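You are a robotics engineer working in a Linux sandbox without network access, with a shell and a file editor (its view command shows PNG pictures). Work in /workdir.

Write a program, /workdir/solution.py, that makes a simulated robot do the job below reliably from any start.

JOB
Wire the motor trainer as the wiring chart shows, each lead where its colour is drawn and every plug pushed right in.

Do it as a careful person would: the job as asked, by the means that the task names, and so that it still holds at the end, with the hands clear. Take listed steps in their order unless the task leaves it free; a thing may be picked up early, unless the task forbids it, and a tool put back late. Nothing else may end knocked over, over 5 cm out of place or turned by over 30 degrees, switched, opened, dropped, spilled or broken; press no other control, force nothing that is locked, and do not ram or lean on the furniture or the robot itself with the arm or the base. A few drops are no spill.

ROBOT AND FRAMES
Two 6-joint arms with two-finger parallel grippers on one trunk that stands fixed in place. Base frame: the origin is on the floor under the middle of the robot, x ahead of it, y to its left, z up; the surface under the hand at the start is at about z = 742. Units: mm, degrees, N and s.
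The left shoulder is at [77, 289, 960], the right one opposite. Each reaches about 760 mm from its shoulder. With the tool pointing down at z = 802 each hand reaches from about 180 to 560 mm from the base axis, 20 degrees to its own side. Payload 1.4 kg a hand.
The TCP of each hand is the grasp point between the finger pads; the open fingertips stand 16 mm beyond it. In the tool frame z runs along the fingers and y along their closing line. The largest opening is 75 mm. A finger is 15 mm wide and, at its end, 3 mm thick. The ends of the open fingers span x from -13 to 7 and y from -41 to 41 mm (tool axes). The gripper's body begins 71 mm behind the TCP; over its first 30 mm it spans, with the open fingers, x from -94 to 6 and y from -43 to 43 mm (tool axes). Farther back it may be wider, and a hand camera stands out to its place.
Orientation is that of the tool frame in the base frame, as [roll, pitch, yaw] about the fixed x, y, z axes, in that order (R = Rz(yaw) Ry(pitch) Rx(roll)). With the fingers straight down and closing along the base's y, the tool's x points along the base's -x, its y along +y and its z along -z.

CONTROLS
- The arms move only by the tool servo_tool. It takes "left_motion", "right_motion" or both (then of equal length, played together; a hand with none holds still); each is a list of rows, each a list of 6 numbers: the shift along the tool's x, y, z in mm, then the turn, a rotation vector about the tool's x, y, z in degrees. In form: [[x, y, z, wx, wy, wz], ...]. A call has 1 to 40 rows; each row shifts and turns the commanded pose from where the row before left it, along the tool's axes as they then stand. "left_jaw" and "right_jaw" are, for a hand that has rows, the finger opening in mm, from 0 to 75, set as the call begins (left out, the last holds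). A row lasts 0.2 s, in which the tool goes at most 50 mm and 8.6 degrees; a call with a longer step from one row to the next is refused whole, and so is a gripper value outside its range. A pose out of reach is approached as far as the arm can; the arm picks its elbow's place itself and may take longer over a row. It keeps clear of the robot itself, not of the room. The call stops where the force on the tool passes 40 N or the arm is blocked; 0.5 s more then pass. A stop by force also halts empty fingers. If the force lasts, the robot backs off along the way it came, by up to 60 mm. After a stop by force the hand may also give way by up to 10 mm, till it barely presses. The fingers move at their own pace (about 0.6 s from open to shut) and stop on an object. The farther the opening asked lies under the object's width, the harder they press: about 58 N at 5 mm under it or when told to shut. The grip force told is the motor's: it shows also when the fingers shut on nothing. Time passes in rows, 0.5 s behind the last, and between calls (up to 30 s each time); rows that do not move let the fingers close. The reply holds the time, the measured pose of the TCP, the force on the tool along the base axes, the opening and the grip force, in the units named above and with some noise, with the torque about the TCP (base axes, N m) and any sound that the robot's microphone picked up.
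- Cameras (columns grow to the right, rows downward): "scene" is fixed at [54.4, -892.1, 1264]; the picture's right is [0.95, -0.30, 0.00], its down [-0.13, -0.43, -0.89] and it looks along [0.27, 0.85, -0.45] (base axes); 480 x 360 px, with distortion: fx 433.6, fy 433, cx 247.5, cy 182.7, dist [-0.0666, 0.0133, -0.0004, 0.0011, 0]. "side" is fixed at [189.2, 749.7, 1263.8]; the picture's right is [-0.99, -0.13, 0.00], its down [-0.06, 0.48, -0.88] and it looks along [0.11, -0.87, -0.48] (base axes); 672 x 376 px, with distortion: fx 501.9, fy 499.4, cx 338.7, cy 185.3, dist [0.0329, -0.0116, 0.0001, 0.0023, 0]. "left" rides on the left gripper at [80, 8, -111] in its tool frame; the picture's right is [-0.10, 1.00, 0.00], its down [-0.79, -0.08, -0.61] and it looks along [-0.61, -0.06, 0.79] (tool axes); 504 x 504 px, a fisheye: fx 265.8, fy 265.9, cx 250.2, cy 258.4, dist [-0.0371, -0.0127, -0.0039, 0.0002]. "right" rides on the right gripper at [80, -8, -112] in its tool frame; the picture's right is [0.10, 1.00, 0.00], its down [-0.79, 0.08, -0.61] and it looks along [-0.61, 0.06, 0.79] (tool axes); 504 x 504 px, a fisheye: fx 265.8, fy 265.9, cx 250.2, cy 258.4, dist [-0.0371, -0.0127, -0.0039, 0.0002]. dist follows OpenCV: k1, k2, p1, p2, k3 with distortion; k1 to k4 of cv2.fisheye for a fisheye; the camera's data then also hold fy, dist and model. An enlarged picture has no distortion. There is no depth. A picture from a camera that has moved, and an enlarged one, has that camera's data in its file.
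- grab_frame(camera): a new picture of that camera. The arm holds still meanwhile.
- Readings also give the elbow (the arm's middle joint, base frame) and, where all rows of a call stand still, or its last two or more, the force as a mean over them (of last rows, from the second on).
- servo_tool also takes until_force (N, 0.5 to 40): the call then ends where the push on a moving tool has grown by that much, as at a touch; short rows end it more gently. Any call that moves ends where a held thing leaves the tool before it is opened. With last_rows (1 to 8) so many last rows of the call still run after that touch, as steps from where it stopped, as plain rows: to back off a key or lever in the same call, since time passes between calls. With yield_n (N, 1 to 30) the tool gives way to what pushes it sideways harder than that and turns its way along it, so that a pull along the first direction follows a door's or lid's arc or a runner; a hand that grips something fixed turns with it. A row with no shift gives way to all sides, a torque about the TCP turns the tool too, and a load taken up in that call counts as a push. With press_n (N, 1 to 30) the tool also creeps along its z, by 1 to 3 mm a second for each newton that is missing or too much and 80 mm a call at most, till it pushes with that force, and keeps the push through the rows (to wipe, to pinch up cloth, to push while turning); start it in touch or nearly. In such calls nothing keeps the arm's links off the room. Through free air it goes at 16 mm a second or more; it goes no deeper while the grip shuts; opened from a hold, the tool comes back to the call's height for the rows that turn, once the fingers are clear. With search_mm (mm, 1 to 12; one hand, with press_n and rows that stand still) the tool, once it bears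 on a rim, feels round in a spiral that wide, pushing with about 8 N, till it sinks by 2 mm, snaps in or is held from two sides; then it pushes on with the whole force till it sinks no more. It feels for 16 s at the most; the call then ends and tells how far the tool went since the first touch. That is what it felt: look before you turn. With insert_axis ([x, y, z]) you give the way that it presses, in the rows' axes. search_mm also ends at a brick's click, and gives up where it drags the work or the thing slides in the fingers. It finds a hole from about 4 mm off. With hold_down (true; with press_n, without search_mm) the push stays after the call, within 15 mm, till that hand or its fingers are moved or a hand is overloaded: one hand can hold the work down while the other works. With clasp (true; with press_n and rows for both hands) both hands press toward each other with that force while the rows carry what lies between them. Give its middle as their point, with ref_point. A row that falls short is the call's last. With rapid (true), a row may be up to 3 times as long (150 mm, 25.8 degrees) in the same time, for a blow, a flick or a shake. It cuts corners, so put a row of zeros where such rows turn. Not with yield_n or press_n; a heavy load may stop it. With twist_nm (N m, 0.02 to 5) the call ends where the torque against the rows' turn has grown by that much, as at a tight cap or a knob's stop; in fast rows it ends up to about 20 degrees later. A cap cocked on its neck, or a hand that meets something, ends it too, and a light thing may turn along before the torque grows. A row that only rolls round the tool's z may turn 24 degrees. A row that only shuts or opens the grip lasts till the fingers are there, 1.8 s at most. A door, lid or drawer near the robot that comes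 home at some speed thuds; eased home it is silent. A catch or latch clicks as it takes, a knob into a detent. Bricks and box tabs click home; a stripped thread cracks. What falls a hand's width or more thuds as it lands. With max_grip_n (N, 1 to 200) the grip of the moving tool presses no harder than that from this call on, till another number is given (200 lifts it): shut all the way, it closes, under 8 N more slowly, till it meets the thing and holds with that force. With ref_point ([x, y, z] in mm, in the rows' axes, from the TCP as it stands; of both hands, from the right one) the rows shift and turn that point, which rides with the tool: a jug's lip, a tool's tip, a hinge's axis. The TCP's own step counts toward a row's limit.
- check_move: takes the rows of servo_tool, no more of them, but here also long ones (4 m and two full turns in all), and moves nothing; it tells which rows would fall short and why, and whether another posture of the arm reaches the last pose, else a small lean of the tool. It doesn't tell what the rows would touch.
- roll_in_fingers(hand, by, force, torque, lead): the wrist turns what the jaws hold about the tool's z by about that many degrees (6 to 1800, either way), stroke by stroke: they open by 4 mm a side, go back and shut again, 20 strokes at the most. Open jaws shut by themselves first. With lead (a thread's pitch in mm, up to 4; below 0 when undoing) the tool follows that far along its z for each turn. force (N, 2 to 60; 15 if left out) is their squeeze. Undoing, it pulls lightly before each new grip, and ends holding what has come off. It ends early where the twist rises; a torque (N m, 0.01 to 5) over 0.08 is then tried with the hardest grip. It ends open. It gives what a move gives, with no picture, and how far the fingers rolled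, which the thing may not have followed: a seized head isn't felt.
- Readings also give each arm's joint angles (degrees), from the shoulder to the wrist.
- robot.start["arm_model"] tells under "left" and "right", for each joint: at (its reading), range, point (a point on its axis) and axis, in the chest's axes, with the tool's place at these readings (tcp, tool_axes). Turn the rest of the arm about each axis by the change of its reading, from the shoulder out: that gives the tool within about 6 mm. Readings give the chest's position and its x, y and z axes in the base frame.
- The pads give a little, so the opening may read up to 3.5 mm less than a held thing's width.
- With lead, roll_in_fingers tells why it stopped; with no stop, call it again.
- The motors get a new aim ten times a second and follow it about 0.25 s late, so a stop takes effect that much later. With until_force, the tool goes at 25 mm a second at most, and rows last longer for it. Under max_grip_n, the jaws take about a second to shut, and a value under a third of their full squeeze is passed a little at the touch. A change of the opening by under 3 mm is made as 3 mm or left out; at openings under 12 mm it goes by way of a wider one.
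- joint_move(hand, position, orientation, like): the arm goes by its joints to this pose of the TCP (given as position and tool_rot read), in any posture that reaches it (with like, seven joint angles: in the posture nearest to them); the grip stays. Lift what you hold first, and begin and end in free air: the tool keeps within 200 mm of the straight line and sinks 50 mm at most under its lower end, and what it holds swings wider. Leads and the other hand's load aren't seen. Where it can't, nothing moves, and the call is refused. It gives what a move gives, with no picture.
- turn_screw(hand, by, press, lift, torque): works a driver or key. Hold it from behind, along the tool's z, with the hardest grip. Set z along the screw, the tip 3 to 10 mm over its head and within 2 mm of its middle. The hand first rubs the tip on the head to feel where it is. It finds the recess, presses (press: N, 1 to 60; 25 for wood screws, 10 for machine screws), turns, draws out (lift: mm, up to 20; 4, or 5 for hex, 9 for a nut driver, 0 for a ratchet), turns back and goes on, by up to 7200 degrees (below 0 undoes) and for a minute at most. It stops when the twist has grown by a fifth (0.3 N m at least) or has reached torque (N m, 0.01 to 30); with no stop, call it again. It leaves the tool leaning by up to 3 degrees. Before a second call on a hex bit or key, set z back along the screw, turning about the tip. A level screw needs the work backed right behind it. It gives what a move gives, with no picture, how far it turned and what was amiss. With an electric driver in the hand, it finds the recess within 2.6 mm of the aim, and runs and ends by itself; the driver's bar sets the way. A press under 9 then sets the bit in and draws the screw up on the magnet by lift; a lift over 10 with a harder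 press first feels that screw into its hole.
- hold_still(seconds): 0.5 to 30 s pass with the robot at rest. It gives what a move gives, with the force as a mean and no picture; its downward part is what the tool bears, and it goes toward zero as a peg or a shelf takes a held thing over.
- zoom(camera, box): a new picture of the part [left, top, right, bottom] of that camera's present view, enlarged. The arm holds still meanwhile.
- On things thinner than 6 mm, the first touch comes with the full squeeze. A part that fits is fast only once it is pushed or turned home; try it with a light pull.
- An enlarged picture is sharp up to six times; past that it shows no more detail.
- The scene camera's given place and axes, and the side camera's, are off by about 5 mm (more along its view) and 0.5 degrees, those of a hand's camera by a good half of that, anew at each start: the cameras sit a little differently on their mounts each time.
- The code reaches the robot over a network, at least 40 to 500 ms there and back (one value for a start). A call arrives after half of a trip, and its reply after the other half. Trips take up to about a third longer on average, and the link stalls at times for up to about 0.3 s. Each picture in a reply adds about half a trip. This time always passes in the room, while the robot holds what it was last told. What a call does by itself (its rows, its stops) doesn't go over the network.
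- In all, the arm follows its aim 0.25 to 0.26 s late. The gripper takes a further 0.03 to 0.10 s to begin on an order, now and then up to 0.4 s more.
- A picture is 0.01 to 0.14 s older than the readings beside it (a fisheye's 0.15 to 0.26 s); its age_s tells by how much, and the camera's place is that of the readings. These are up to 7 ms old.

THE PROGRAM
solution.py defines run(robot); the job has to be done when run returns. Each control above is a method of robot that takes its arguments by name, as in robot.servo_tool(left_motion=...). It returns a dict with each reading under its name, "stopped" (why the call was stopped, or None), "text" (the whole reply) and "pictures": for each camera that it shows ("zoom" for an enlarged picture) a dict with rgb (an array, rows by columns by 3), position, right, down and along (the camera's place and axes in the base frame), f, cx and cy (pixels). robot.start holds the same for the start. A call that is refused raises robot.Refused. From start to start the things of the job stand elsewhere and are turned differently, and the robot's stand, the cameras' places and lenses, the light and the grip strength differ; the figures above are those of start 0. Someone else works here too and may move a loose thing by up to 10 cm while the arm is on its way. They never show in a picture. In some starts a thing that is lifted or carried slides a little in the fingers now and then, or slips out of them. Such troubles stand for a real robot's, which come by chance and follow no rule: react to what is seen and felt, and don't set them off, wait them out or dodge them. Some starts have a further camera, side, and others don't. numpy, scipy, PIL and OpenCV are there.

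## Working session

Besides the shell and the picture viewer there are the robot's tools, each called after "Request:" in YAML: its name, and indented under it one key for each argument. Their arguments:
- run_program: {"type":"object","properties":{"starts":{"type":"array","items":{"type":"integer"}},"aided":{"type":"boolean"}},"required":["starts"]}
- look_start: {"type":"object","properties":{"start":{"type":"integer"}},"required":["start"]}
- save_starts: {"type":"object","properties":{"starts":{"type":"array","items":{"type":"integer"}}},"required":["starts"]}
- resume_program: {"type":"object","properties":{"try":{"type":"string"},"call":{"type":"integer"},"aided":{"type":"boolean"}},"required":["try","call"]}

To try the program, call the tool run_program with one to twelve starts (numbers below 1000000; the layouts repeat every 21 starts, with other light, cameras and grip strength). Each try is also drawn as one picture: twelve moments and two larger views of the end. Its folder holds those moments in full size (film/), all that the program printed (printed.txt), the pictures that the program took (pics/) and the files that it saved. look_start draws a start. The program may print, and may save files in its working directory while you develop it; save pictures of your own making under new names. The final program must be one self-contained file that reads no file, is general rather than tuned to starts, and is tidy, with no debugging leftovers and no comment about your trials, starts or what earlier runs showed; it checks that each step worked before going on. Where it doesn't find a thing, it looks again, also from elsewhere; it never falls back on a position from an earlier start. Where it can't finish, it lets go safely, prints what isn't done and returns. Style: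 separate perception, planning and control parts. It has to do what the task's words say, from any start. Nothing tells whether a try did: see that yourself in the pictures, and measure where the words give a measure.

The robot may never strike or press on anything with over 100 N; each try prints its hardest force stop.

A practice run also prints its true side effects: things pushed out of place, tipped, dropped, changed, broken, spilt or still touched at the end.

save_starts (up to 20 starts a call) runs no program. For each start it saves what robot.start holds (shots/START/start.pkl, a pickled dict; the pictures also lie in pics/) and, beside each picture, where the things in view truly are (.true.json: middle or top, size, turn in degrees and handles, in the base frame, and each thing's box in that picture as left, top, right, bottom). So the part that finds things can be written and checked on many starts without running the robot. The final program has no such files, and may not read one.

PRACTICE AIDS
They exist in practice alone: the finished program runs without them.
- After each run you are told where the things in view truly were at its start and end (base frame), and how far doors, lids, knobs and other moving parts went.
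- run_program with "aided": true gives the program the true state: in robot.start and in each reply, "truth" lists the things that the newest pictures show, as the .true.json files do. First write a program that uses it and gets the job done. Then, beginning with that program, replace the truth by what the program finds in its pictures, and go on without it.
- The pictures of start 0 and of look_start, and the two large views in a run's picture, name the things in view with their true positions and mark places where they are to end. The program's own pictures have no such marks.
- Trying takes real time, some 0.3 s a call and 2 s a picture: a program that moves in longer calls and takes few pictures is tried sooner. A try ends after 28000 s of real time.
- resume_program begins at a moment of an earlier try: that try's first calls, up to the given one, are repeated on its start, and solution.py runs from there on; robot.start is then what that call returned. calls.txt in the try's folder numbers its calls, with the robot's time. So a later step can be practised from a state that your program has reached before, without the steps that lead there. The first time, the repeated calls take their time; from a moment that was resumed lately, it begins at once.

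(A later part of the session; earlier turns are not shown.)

View /workdir/v/a.png

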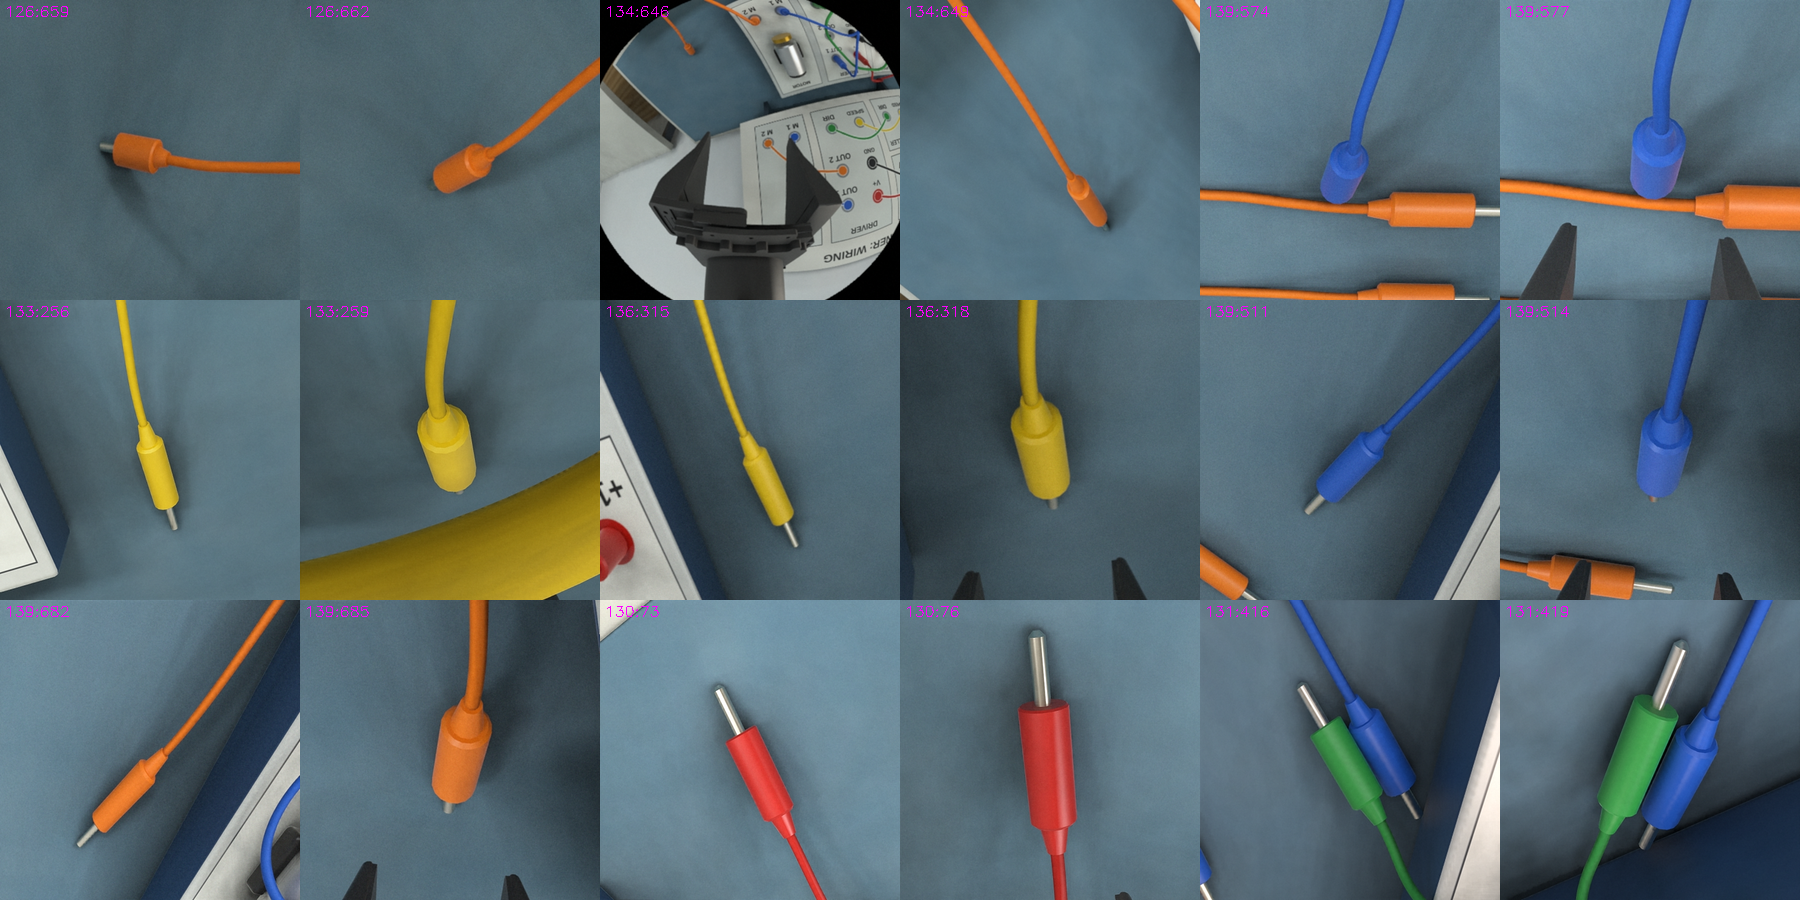

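```bash
cd /workdir/dev; cat > t53.py <<'EOF'
import glob,re,sys,numpy as np
np.set_printoptions(precision=1,suppress=True,linewidth=200)
N=lambda s:[float(x) for x in re.findall(r'-?\d+\.?\d*',s)]
def rows(run):
  R=[]
  for d in sorted(glob.glob('/workdir/runs/%s*'%run)):
    r=None;pl=''
    for l in open(d+'/log.txt'):
        w=l.split()
        if len(w)<2 or not w[0].isdigit(): continue
        k=w[1]
        if k in('plugs','fits') and '(' in l: pl=l
        if k=='grasp':
            n=N(l.split('grasp')[1]); p=N(pl.split('[',1)[1]); s=5 if 'plugs' in pl else 6
            P=min([p[i:i+5] for i in range(0,len(p),s)],key=lambda q:abs(q[0]-n[0])+abs(q[1]-n[1]))
            r=dict(id='%s@%s'%(d[-3:],w[0]),z=P[2],pitch=P[4],swing=n[4],cost=n[5],hv=[0]*6,gap=np.nan,pin=[np.nan]*3,lost=0,sq=np.nan,loose=np.nan); R.append(r)
        if k in('TURN',) or (k=='==' and w[2] in('plug','draw','review')): r=None
        if r is None: continue
        if k=='hover': r['hv']=N(l)[1:7]
        if k=='shut': r['gap'],r['sq']=N(l)[4:6]; r['shut']=N(l)[1:4]
        if k=='loose' and np.isnan(r['loose']): r['loose']=N(l)[1]
        if k=='holds' and np.isnan(r['pin'][0]) and float(w[-1])>0.6: r['pin']=N(l)[4:7]; r['got']=N(l)[1]-N(l)[2]
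        if k=='SETBACK': r['lost']=1 if re.search('between|met some',l) else 0; r=None
        if k=='SEATED': r=None
  return R
if __name__=='__main__':
  for run in sys.argv[1:]:
    R=rows(run); print(run,len(R))
    for name,f in (('fwd p<12',lambda r:r['swing']<0 and r['pitch']<12),('fwd 12-30',lambda r:r['swing']<0 and 12<=r['pitch']<30),('fwd>30',lambda r:r['swing']<0 and r['pitch']>=30),('back<12',lambda r:r['swing']>0 and r['pitch']<12),('back>12',lambda r:r['swing']>0 and r['pitch']>=12)):
        S=[r for r in R if f(r)]
        if not S: continue
        A=np.array([[r['gap'],r['pin'][0],r['pin'][2],r['hv'][0],r['hv'][2],r['z']] for r in S]); ok=A[:,0]>8
        print(' %-9s n%3d lost %d miss %d'%(name,len(S),sum(r['lost'] for r in S),(~ok).sum()),'gap',np.percentile(A[ok,0],[10,50]),'pinx',np.nanpercentile(A[:,1],[10,50,90]),'pinz',np.nanpercentile(A[:,2],[10,50,90]),'hvx',np.percentile(A[:,3],[10,50,90]),'z',np.median(A[:,5]))
EOF
python3 t53.py 026 032 036 2>&1 | grep -v Warn
```

```text
026 111
 fwd p<12  n 54 lost 5 miss 7 gap [10.6 10.9] pinx [-4.4 -2.2  0. ] pinz [-12.   -9.3  -5.3] hvx [-2.6  0.2  2.6] z 749.0
 fwd 12-30 n 14 lost 4 miss 2 gap [10.4 10.8] pinx [-8.1 -4.8 -0.9] pinz [-12.2 -10.2  -1.8] hvx [-1.4  2.8  4.4] z 756.0
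 back<12   n 15 lost 3 miss 8 gap [10.3 11.1] pinx [5.8 7.  9. ] pinz [-9.8 -7.3 -6.4] hvx [-1.6 -0.2  1.3] z 751.0
 back>12   n 28 lost 4 miss 16 gap [10.9 11. ] pinx [0.2 2.2 4.6] pinz [-7.6 -5.3 -2.6] hvx [-1.6 -0.3  1.8] z 752.0
032 154
 fwd p<12  n 81 lost 5 miss 5 gap [10.8 10.9] pinx [-5.7 -2.8 -0.9] pinz [-11.3  -8.5  -5.3] hvx [-2.8  0.1  2.5] z 750.0
 fwd 12-30 n 23 lost 2 miss 0 gap [10.8 10.9] pinx [-6.8 -4.6 -1.2] pinz [-13.4 -10.4  -1.3] hvx [-1.1  1.6  3.7] z 755.0
 fwd>30    n 12 lost 6 miss 7 gap [11.  11.3] pinx [-4.6 -4.  -3.7] pinz [-8.4 -1.4  1.2] hvx [-3.2 -1.   0.8] z 762.5
 back<12   n 22 lost 4 miss 3 gap [10.9 11. ] pinx [1.5 3.8 6.2] pinz [-8.4 -6.5 -4.6] hvx [-2.7 -0.9  0.5] z 751.0
 back>12   n 16 lost 2 miss 2 gap [10.9 11. ] pinx [-1.   2.4  5.4] pinz [-6.5 -4.  -2.8] hvx [-2.1 -0.3  1.3] z 752.5
036 157
 fwd p<12  n 73 lost 1 miss 0 gap [10.8 10.8] pinx [-4.9 -2.9 -0.8] pinz [-12.7  -9.4  -5.6] hvx [-2.7  0.4  2.4] z 750.0
 fwd 12-30 n 41 lost 8 miss 3 gap [10.5 10.8] pinx [-6.1 -3.7 -1.2] pinz [-13.3 -10.1  -1.8] hvx [0.  2.4 3.7] z 756.0
 fwd>30    n 12 lost 4 miss 4 gap [10.8 10.9] pinx [-5.7 -3.9 -1.3] pinz [-9.2 -6.5 -2. ] hvx [-1.1  0.4  2.5] z 764.0
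 back<12   n 15 lost 3 miss 1 gap [10.8 10.8] pinx [-1.6  1.   2.7] pinz [-10.5  -9.6  -6.9] hvx [-2.1 -0.8 -0. ] z 750.0
 back>12   n 16 lost 3 miss 3 gap [10.8 10.9] pinx [-0.7  2.4  6.5] pinz [-9.2 -6.9 -2.6] hvx [-2.1 -0.1  2.7] z 755.5
```

```bash
cd /workdir; wc -l src/*.py; cat src/z_job.py
```

```text
   222 src/a_geometry.py
   303 src/b_panel.py
    65 src/c_chart.py
   344 src/d_plugs.py
   143 src/h_room.py
   269 src/i_plans.py
   111 src/m_arm.py
   287 src/n_skills.py
   157 src/y_search.py
   221 src/z_job.py
  2122 total


# ---------------------------------------------------------------------------------------------
# The job
# ---------------------------------------------------------------------------------------------

class Job(Bench):
    """Wires lead after lead, then checks the whole panel and mends what is amiss."""

    def __init__(self, robot):
        super().__init__(robot)
        self.proud = {}   # the rise of the plugs that are in their sockets but not home
        self.grasps = []  # the poses in which the present plug was tried in vain
        self.shifts = 0   # how often it was laid down anew
        self.setbacks = 0

    def errand(self, name, colour, sockets, trail):
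        """The errand for the socket that is nearest to a hand's side and in its reach, or None."""
        for socket in sorted(sockets, key=lambda socket: HANDS[name] * SOCKETS[socket, 0]):
            errand = Errand(colour, socket, self.tether(colour), trail)
            errand.swing = plan_swing(self.room, name, errand)
            if errand.swing is not None:
                return errand
        return None

    def plug_in(self, colour):
        """Takes one loose plug of a colour to a socket, or first to where it can be handled."""
        plugs = self.find_plugs(colour, (0, 35, -35)[self.setbacks % 3])
        if not plugs:
            raise OutOfSight(f"no loose {colour} plug is in sight")
        names, plans = self.hands_for(plugs[0][:3, 3]), []
        for name, handicap in zip(names, (0, 3)):
            if all(plan.grasp.cost > 6 for plan in plans):
                plans += self.plan_picks(name, plugs, colour, handicap)
        if not plans or min(plan.grasp.cost for plan in plans) > 12 + 4 * self.shifts:
            second = self.tether(colour) is not None
            if self.shift(names, plugs, colour, 6 if second else 40):
                return
            if not plans or (second and not self.shifts):
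                self.shifts += 1
                raise OutOfReach(f"the {colour} plug can't be reached")
        plan = min(plans, key=lambda plan: plan.cost)
        note("  grasp", plan.hand, plan.plug[:3, 3], "jaw", plan.grasp.jaw, "swing", plan.grasp.swing, "cost", plan.grasp.cost, "facing", azimuth(plan.grasp.pose[:3, 1]) - 90)  #dev
        hand = self.use(plan.hand)
        self.grasps.append(plan.grasp.pose)
        hand.pick(plan.grasp, plan.plug, colour)
        checkpoint(self, "picked", colour)  #dev
        if plan.errand.tether is None and any(
                self.room.elbow_room(plug[:3, 3]) < 45 or not any(plug is other.plug for other in plans)
                for plug in plugs if plug is not plan.plug):
            hand.tow(plan.errand, self.other_plugs(colour))
        self.seat(hand, plan.errand)

    def plan_picks(self, name, plugs, colour, handicap):
        """A hand's ways to take some plugs. The one in the tighter spot is better taken first."""
        plans = []
        for plug in plugs:
            errand = self.errand(name, colour, self.open_sockets(colour), apply(plug, [0, 0, -60]))
            grasp = errand and plan_grasp(self.room, name, plug, errand, self.grasps)
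            if grasp:
                cost = handicap + grasp.cost + min(self.room.elbow_room(plug[:3, 3]), 110) / 6
                plans.append(Pick(name, plug, grasp, errand, cost))
        return plans

    def shift(self, names, plugs, colour, most_cost):
        """Lays one of some awkwardly lying plugs down anew; tells whether there was a fair way to."""
        for name, plug in itertools.product(names, plugs):
            plan = plan_shift(self.room, name, plug, self.tether(colour), self.other_plugs(colour), self.grasps)
            if plan and plan[0].cost < most_cost:
                hand, (grasp, T) = self.use(name), plan
                note("TURN", name, grasp.swing, grasp.cost, "to", T[:3, 3])  #dev
                self.grasps.append(grasp.pose)
                self.shifts += 1
                hand.pick(grasp, plug, colour)
                hand.lay_down(T, self.tether(colour))
                self.last_seen[colour] = [T @ held_plug(grasp.swing)]
                return True
        return False

    def seat(self, hand, errand):
        """Swings the held plug pin-down, finds its socket with it and pushes it in."""
        missed = []
        for _ in range(5):
            if plan_facing(self.room, hand.hand, errand, hand.plug) is None:
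                hand.pivot(errand)
            facing = hand.present(errand, missed)
            if facing is None:
                continue
            checkpoint(self, "present", errand.colour, errand.socket)  #dev
            mouth = hand.find_socket(errand.socket, facing)
            if mouth is not None:
                self.drive_home(hand, mouth, errand)
                self.grasps, self.shifts = [], 0
                return
            missed.append(facing)
            if len(missed) == 2:
                break
        raise Setback("the pin doesn't find its socket")

    def drive_home(self, hand, mouth, errand):
        """Pushes a plug in, and notes from the sound and a look whether it is home."""
        socket, colour = errand.socket, errand.colour
        try:
            hand.push_home(mouth)
        finally:
            self.room.plugged[socket], self.proud[socket] = colour, 4.0
        rise, shows = hand.inspect(hand.picture(), socket, colour)
        note("  SEATED", colour, socket, "snap", hand.snapped, "rise", rise, shows, true_rise(self.room.socket(socket)))  #dev
        if hand.snapped if rise is None else rise < (HOME_TOLERANCE + 0.5 if hand.snapped else SURELY_HOME):
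            del self.proud[socket]
        elif rise is not None:
            self.proud[socket] = rise
        elif not shows:
            del self.room.plugged[socket], self.proud[socket]
            raise Setback("the plug didn't stay in its socket")

    def grip_standing(self, socket):
        """Takes hold of a plug in its socket; gives the hand, its errand and its pose at the mouth."""
        colour, rise = self.room.plugged.pop(socket), self.proud.get(socket, 0.0)
        try:
            for name in self.hands_for(self.room.socket(socket)):
                trail = apply(self.calibration.panel, [-300 * HANDS[name], 0, 0])
                errand = self.errand(name, colour, [socket], trail)
                if errand:
                    hand = self.use(name)
                    return hand, errand, hand.take_standing(errand, rise)
            raise Setback("the socket is out of reach")
        finally:
            self.room.plugged[socket] = colour

    def push_again(self, socket):
        """Pushes a plug that stands out of its socket once more."""
        hand, errand, mouth = self.grip_standing(socket)
        self.drive_home(hand, mouth, errand)

    def draw_out(self, colour):
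        """Unplugs a lead's seated end, tows its loose end into the open, and seats the first one again."""
        socket, = set(self.wiring[colour]) & set(self.room.plugged)
        hand, errand, mouth = self.grip_standing(socket)
        self.proud[socket] = 4.0
        hand.pull_out(mouth)
        del self.room.plugged[socket], self.proud[socket]
        self.last_seen[colour] = []
        errand.tether = None
        hand.tow(errand, self.other_plugs(colour))
        self.seat(hand, errand)

    def check(self, expected):
        """Brings what is known of some sockets up to date with what the pictures show."""
        for socket, rise in self.review(expected).items():
            self.room.plugged.pop(socket, None)
            self.proud.pop(socket, None)
            if rise is not None:
                self.room.plugged[socket] = expected[socket]
                if rise > HOME_TOLERANCE:
                    self.proud[socket] = rise

    def attempt(self, step, *arguments, colour=None):
        """Runs a step. After a setback it empties the hands and gives the setback."""
        try:
            step(*arguments)
        except (Setback, ValueError, cv2.error) as trouble:
            self.setbacks += 1
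            setback(self, trouble)  #dev
            for hand in self.hands.values():
                hand.empty(self.tether(colour))
            return trouble
        return None

    def mend(self, sockets):
        for socket in list(sockets) * 2:
            if socket in self.proud:
                self.attempt(self.push_again, socket)

    def wire_lead(self, colour):
        """Seats a lead's plugs. A second plug that can't be had where it lies is drawn into the open."""
        failures = 0
        for _ in range(7):
            sockets = self.open_sockets(colour)
            if not sockets:
                return
            checkpoint(self, "plug", colour)  #dev
            trouble = self.attempt(self.plug_in, colour, colour=colour)
            failures = failures + 1 if trouble else 0
            if isinstance(trouble, OutOfSight):
                self.attempt(self.check, dict.fromkeys(sockets, colour))
            if len(sockets) == len(self.open_sockets(colour)) == 1 and (isinstance(trouble, OutOfReach) or failures > 1):
                checkpoint(self, "draw", colour)  #dev
                self.attempt(self.draw_out, colour)
                failures, sockets = 0, self.wiring[colour]
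            self.mend(sockets)

    def wire(self):
        for _ in range(4):
            for colour in self.wiring:
                self.wire_lead(colour)
            checkpoint(self, "review")  #dev
            self.attempt(self.check, dict(self.room.plugged))
            if not self.undone():
                return
            self.mend(self.proud)

    def undone(self):
        if not self.wiring:
            return ["the chart wasn't read, and nothing is wired"]
        return [f"the {colour} plug is not {'right ' * (socket in self.proud)}in {SOCKET_NAMES[socket]}"
                for colour, sockets in self.wiring.items() for socket in sockets
                if socket in self.proud or socket not in self.room.plugged]


def run(robot):
    job = Job(robot)
    for _ in range(2):
        if not job.wiring or not all(hand.sightings for hand in job.hands.values()):
            job.attempt(job.survey)
    job.wire()
    for hand in job.hands.values():
        job.attempt(hand.park)
    note("GIVEUP", job.undone()) if job.undone() else note("DONE")  #dev
    for fault in job.undone():
        print("Not done:", fault)
```

```bash
cd /workdir; cat src/n_skills.py
```

```text
# ---------------------------------------------------------------------------------------------
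# Control: what a hand does with a plug
# ---------------------------------------------------------------------------------------------

FIRM_GRIP, LOOSE_GRIP = 200, 4
TAUT_LEAD = 10.0  # the pull at which a carrying move ends
CROSSING_HEIGHT = PANEL_Z + 185  # over the loops of the seated leads


class Hand(Arm):
    """An arm that travels round things, and picks, pivots and seats plugs."""

    def __init__(self, robot, room, hand):
        super().__init__(robot, room, hand)
        self.plug = None    # the held plug's pose in the tool frame
        self.origin = None  # the pose in which it was picked up, until it is in a socket

    def travel(self, goal, height=CROSSING_HEIGHT, jaw=None, **options):
        """Rises, crosses and comes down. The fingers open only once they are out of the cables."""
        way = self.room.route(self.hand, self.pose, goal, max(self.gap, jaw or 0), height)
        if way is None:
            raise Setback("there is no free way")
        if jaw is not None and jaw > self.gap + 10 and self.pose[2, 3] < CROSSING_HEIGHT - 50:
            self.go(way.pop(0), **options)
        self.go(*way, jaw=jaw, **options)

    def carry(self, goal, tether, low=False):
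        """Travels with a plug; away from its lead's seated end, only as long as the lead is slack."""
        away = tether is not None and norm(goal[:3, 3] - tether) > max(150, norm(self.pose[:3, 3] - tether) + 20)
        heights = goal[2, 3] if low else [carrying_height(T[:3, 3], tether) for T in (self.pose, goal)]
        self.travel(goal, heights, mm=20, **({"until_force": TAUT_LEAD} if away else {}))

    def stays_off_trainer(self, goal):
        return self.room.distance(np.linspace(self.pose[:3, 3], goal[:3, 3], 12)).min() > 25

    def park(self):
        if norm(self.pose[:3, 3] - parking_pose(self.hand)[:3, 3]) > 40:
            self.travel(parking_pose(self.hand))

    def look(self, target, **view):
        """A picture of a target, or None if there is no way to get one."""
        T = plan_view(self.room, self.hand, target, **view)
        if T is None or self.room.route(self.hand, self.pose, T, 75, CROSSING_HEIGHT) is None:
            return None
        self.travel(T, jaw=75)
        return self.picture()

    def sighted_pose(self):
        """The tool's true pose as a new picture shows it, and that picture."""
        wide = self.picture()
        return wide.pose @ inverse(self.calibration.mount[self.hand]), wide

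    def check_hold(self):
        if not 8.5 < self.gap < 15:
            raise Setback("the plug isn't between the fingers")

    def last_look(self, grasp, plug, colour):
        """How far a plug lies from where it was seen. Its cable may hide it from one place."""
        shows = False
        for aside in ([0, 0, 0], [0, 12, -12], [0, -12, -12]):
            self.go(grasp.hover @ pose(np.eye(3), aside)) if any(aside) else self.travel(grasp.hover, jaw=grasp.jaw)
            close = self.close_up(self.picture(), plug[:3, 3], 35)
            fit = find_plug_near(close, plug, colour)
            note("  hover", pose_step(inverse(plug) @ fit.plug), fit.body, presence(close, plug, colour))  #dev
            if fit.body >= 0.55:
                return fit.plug[:3, 3] - plug[:3, 3]
            shows |= presence(close, plug, colour) > 0.2
        if not shows:
            raise Setback("the plug isn't where it was seen")
        return np.zeros(3)

    def pick(self, grasp, plug, colour):
        T = shifted(grasp.pose, self.last_look(grasp, plug, colour))
        self.go(shifted(T, 14 * UP), mm=10)
        self.descend(T, PINCH, (8, 3, -2))
        note("  down", apply(self.pose, PINCH) - apply(T, PINCH), self.force)  #dev
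        self.grip(0, LOOSE_GRIP, rows=10)
        if self.gap > 13.3:
            note("  reshut", self.gap)  #dev
            self.play([shifted(self.command, 3 * UP)] * 4, jaw=min(self.gap + 7, 75))
        self.grip(0, FIRM_GRIP, rows=3)
        note("  shut", apply(self.pose, PINCH) - apply(T, PINCH), self.gap, self.squeeze)  #dev
        self.plug = held_plug(grasp.swing)
        self.check_hold()
        self.origin = T
        self.go(shifted(T, 45 * UP), mm=12)
        self.check_hold()

    def lay_down(self, T, tether):
        self.carry(shifted(T, 25 * UP), tether)
        self.go(T, mm=6)
        self.let_go()

    def let_go(self):
        self.grip(max(RELEASE_JAW, min(self.gap + 10, 75)), rows=3)
        self.plug = self.origin = None
        self.go(self.room.above(self.hand, self.pose, self.pose[2, 3] + 45, RELEASE_JAW), mm=12)

    def empty(self, tether):
        """Puts a held plug back where it was picked up; one that is in a socket stays there."""
        with contextlib.suppress(Setback):
            if self.origin is not None:
                self.grip(0, FIRM_GRIP, rows=2)
                self.check_hold()
                place = apply(self.origin, PINCH) - PLUG_RADIUS * UP
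                self.lay_down(laying_pose(self.origin[:3, :3], self.plug, place), tether)
        with contextlib.suppress(Setback):
            if self.plug is not None:
                self.let_go()

    def tow(self, errand, others):
        """Lifts the held plug's lead off the table, and lays its other end down in the open."""
        way = plan_towing(self.room, self.hand, self.pose, errand, others)
        note("TOW", way and apply(inverse(self.calibration.panel), way[0][:3, 3]), way and way[0][:3, 3])  #dev
        if way:
            errand.trail = np.r_[way[0][:2, 3], TABLE_Z + PLUG_RADIUS]
            if self.origin is None:
                self.origin = pose(way[0][:3, :3], errand.trail - way[0][:3, :3] @ PINCH)
            self.travel(way[0], way[0][2, 3], mm=20, until_force=TAUT_LEAD + 4)
            self.play([self.command] * 10)
            self.picture()  #dev
            self.go(*way[1:], mm=10)
            self.check_hold()

    def pressing(self, goal, force, moment=(0, 0, 0)):
        """The command that sets the joints so far past a goal that the plug's tip pushes with a force."""
        read = self.calibration.reading_for(self.hand, goal)
        q, force = joints_for(self.hand, read), read[:3, :3] @ goal[:3, :3].T @ force
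        return forward(self.hand, q + joint_give(self.hand, q, apply(self.plug, TIP), force, moment))

    def press(self, goal, force, rocking=0.0):
        """Pushes with the plug; a moment that rocks it all round frees a pin that binds askew."""
        commands = blend(self.hand, self.command, self.pressing(goal, force), 4, 3)
        if rocking:
            commands += [self.pressing(goal, force, rocking * heading(a)) for a in range(0, 361, 40)] + commands[-1:]
        return self.play(commands + commands[-1:])

    def pivot(self, errand):
        """Swings the held plug pin-down against a wall of the trainer, in a loose grip."""
        plan = plan_pivot(self.room, self.hand, self.pose, self.plug, errand)
        if plan is None:
            raise Setback("no wall is in reach")
        note("PIVOT", swing_of(self.plug), "to", errand.swing, apply(inverse(self.calibration.panel), plan.away[:3, 3]))  #dev
        self.carry(plan.near[0], errand.tether, low=self.stays_off_trainer(plan.near[0]))
        self.go(plan.near[1], mm=10)
        self.grip(0, LOOSE_GRIP, rows=2)
        note("  loose", self.gap, self.squeeze)  #dev
        push = 1.5
        for stage in plan.along:
            for _ in range(3):
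                self.check_hold()
                self.press(stage, push * plan.inward)
                lag = (apply(stage, PINCH) - apply(self.pose, PINCH)) @ plan.inward
                note("    push", push, "lag", lag, pose_step(inverse(stage) @ self.pose), self.force)  #dev
                push = np.clip(push + 0.18 * lag, 0, 4.5 if lag < 6 else 7)
                if lag < 3:
                    break
        self.grip(0, FIRM_GRIP, rows=3)
        self.go(plan.away, mm=8)
        self.check_hold()
        short = np.sign(errand.swing - swing_of(self.plug)) * np.clip(1.6 * lag, -5, 50)
        self.plug = held_plug(errand.swing - short, slide_of(self.plug))

    def present(self, errand, tried):
        """Brings the held plug over its socket and measures how it sits.

        Gives the way to face, or None if the plug has to be swung again. Where a picture leaves a
        doubt, another is taken against another background.
        """
        context(socket=errand.socket, colour=errand.colour, hand=self.hand, calibration=self.calibration)  #dev
        pictures, tried = [], list(tried)
        for enough in (0.8, 0.7, 0.55):
            facing = plan_facing(self.room, self.hand, errand, self.plug, tried)
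            if facing is None:
                return None
            T = shifted(seating_pose(self.room, errand.socket, facing, self.plug), (PIN_LENGTH + 18) * UP)
            self.carry(T, errand.tether, low=bool(pictures))
            self.check_hold()
            tool, wide = self.sighted_pose()
            pictures.append(self.close_up(wide, apply(tool @ self.plug, [0, 0, 12]), 30).in_frame(tool))
            dump("held", pictures[-1], tool, self.plug)  #dev
            plug, sure = find_held_plug(pictures, errand.colour)
            note("  holds", swing_of(plug), "for", swing_of(self.plug), "facing", facing, apply(inverse(plug), PINCH), "sure", sure)  #dev
            if sure >= enough:
                self.plug = plug
                if swing_of(plug) > SEATING_SWINGS[0] and can_seat(self.room, self.hand, errand.socket, facing, plug):
                    return facing
            elif swing_of(plug) < 0 and len(pictures) > 1:
                self.plug = held_plug(-45, slide_of(self.plug))
                return None
            else:
                tried.append(facing)
        if sure < enough:
            raise Setback("the plug can't be made out in the fingers")
        return None

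    def find_socket(self, socket, facing):
        """Feels for the socket with the pin; gives the pose that has the tip at its mouth, or None."""
        self.snapped, astray = False, 0
        for ahead in (0, 0, 1.2, -1.2, 2.4, -2.4):
            self.check_hold()
            aim = ahead * heading(facing) + PIN_LENGTH * UP
            self.go(shifted(seating_pose(self.room, socket, facing, self.plug), aim + 13 * UP), mm=8, degrees=3)
            tool, _ = self.sighted_pose()
            note("  line", ahead, pose_step(inverse(self.pose) @ tool))  #dev
            mouth = shifted(seating_pose(self.room, socket, facing, self.plug), aim) @ inverse(tool) @ self.pose
            self.descend(mouth, apply(self.plug, TIP), (8, 5, 2.5, 0, -3.5))
            self.press(shifted(mouth, -7 * UP), -4 * UP)
            if self.depth(mouth) > 2.5:
                self.press(shifted(mouth, -14 * UP), -10 * UP)
                if self.depth(mouth) > 6.5 or self.snapped:
                    self.origin = None
                    return mouth
            astray += not self.learn_from_miss(socket)
            self.go(shifted(mouth, 8 * UP), mm=6)
            if astray == 2:
                break
        return None

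    def learn_from_miss(self, socket):
        """Corrects the held plug's distance from the camera, as its tip now rests on the panel.

        Tells whether the arm got near the socket at all.
        """
        tool, wide = self.sighted_pose()
        tip = apply(tool @ self.plug, TIP)
        note("  MISSED", apply(inverse(self.calibration.panel), tip) - SOCKETS[socket])  #dev
        dump("miss", self.close_up(wide, apply(tool @ self.plug, [0, 0, 14]), 28).in_frame(tool), tool, self.plug)  #dev
        sight, too_low = tip - wide.pose[:3, 3], PANEL_Z + 0.6 - tip[2]
        near = norm((tip - self.room.socket(socket))[:2]) < 5
        if near and abs(too_low) < 4:
            self.plug = inverse(tool) @ shifted(tool @ self.plug, np.clip(0.6 * too_low, -1.5, 1.5) * sight / sight[2])
        return near

    def depth(self, mouth):
        """How far the plug's tip is under the panel."""
        tip = apply(self.plug, TIP)
        note("    tip", apply(self.pose, tip) - apply(mouth, tip), self.force, (joints_for(self.hand, self.command) - joints_for(self.hand, self.read)).round(), self.reply.get("heard"))  #dev
        return (apply(mouth, tip) - apply(self.pose, tip))[2]

    def push_home(self, mouth):
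        """Pushes harder and harder till the plug is heard to snap in, then lets go of it."""
        home = shifted(mouth, -PIN_LENGTH * UP)
        push = push_direction(self.hand, home, self.plug)
        note("    lean", push)  #dev
        for force, rocking in ((16, 0), (17, 0.5), (17, 0.9), (20, 0.9), (23, 0.9), (26, 0.9), (30, 0.6), (34, 0)):
            played = self.press(home, force * push, rocking)
            self.depth(mouth)  #dev
            if played and self.snapped:
                self.press(home, (force + 2) * push)
            if self.snapped or not played:
                break
        self.press(self.pose, 0 * UP)
        self.let_go()

    def take_standing(self, errand, rise):
        """Grips a plug that stands in a socket; gives the pose that has its tip at the mouth."""
        plug = held_plug(errand.swing)
        facing = plan_facing(self.room, self.hand, errand, plug)
        if facing is None:
            raise Setback("the socket is out of reach")
        self.travel(shifted(seating_pose(self.room, errand.socket, facing, plug), (rise + 32) * UP), jaw=RELEASE_JAW)
        tool, _ = self.sighted_pose()
        home = seating_pose(self.room, errand.socket, facing, plug) @ inverse(tool) @ self.pose
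        self.descend(home, PINCH, rise + np.array([22, 12, 5, 0]))
        self.grip(0, FIRM_GRIP, rows=5)
        self.plug, self.snapped = plug, False
        self.check_hold()
        return shifted(home, PIN_LENGTH * UP)

    def pull_out(self, mouth):
        """Draws the gripped plug straight out of its socket, rocking it as it goes."""
        for force in (8, 14, 20, 26, 32):
            self.press(self.pose, force * UP, 0.5)
            self.check_hold()
            if self.depth(mouth) < PIN_LENGTH - 8:
                break
        self.go(shifted(mouth, 25 * UP), mm=6)
        self.check_hold()

    def inspect(self, wide, socket, colour):
        """From a picture just taken: how far a plug stands out, or None, and whether it shows at all."""
        close = self.close_up(wide, self.room.socket(socket) + 17 * UP, 30).in_frame(self.calibration.panel)
        dump("rise", close, socket, colour)  #dev
        return measure_rise(close, socket, colour), presence(close, standing_plug(socket, 3), colour) > 0.4
```

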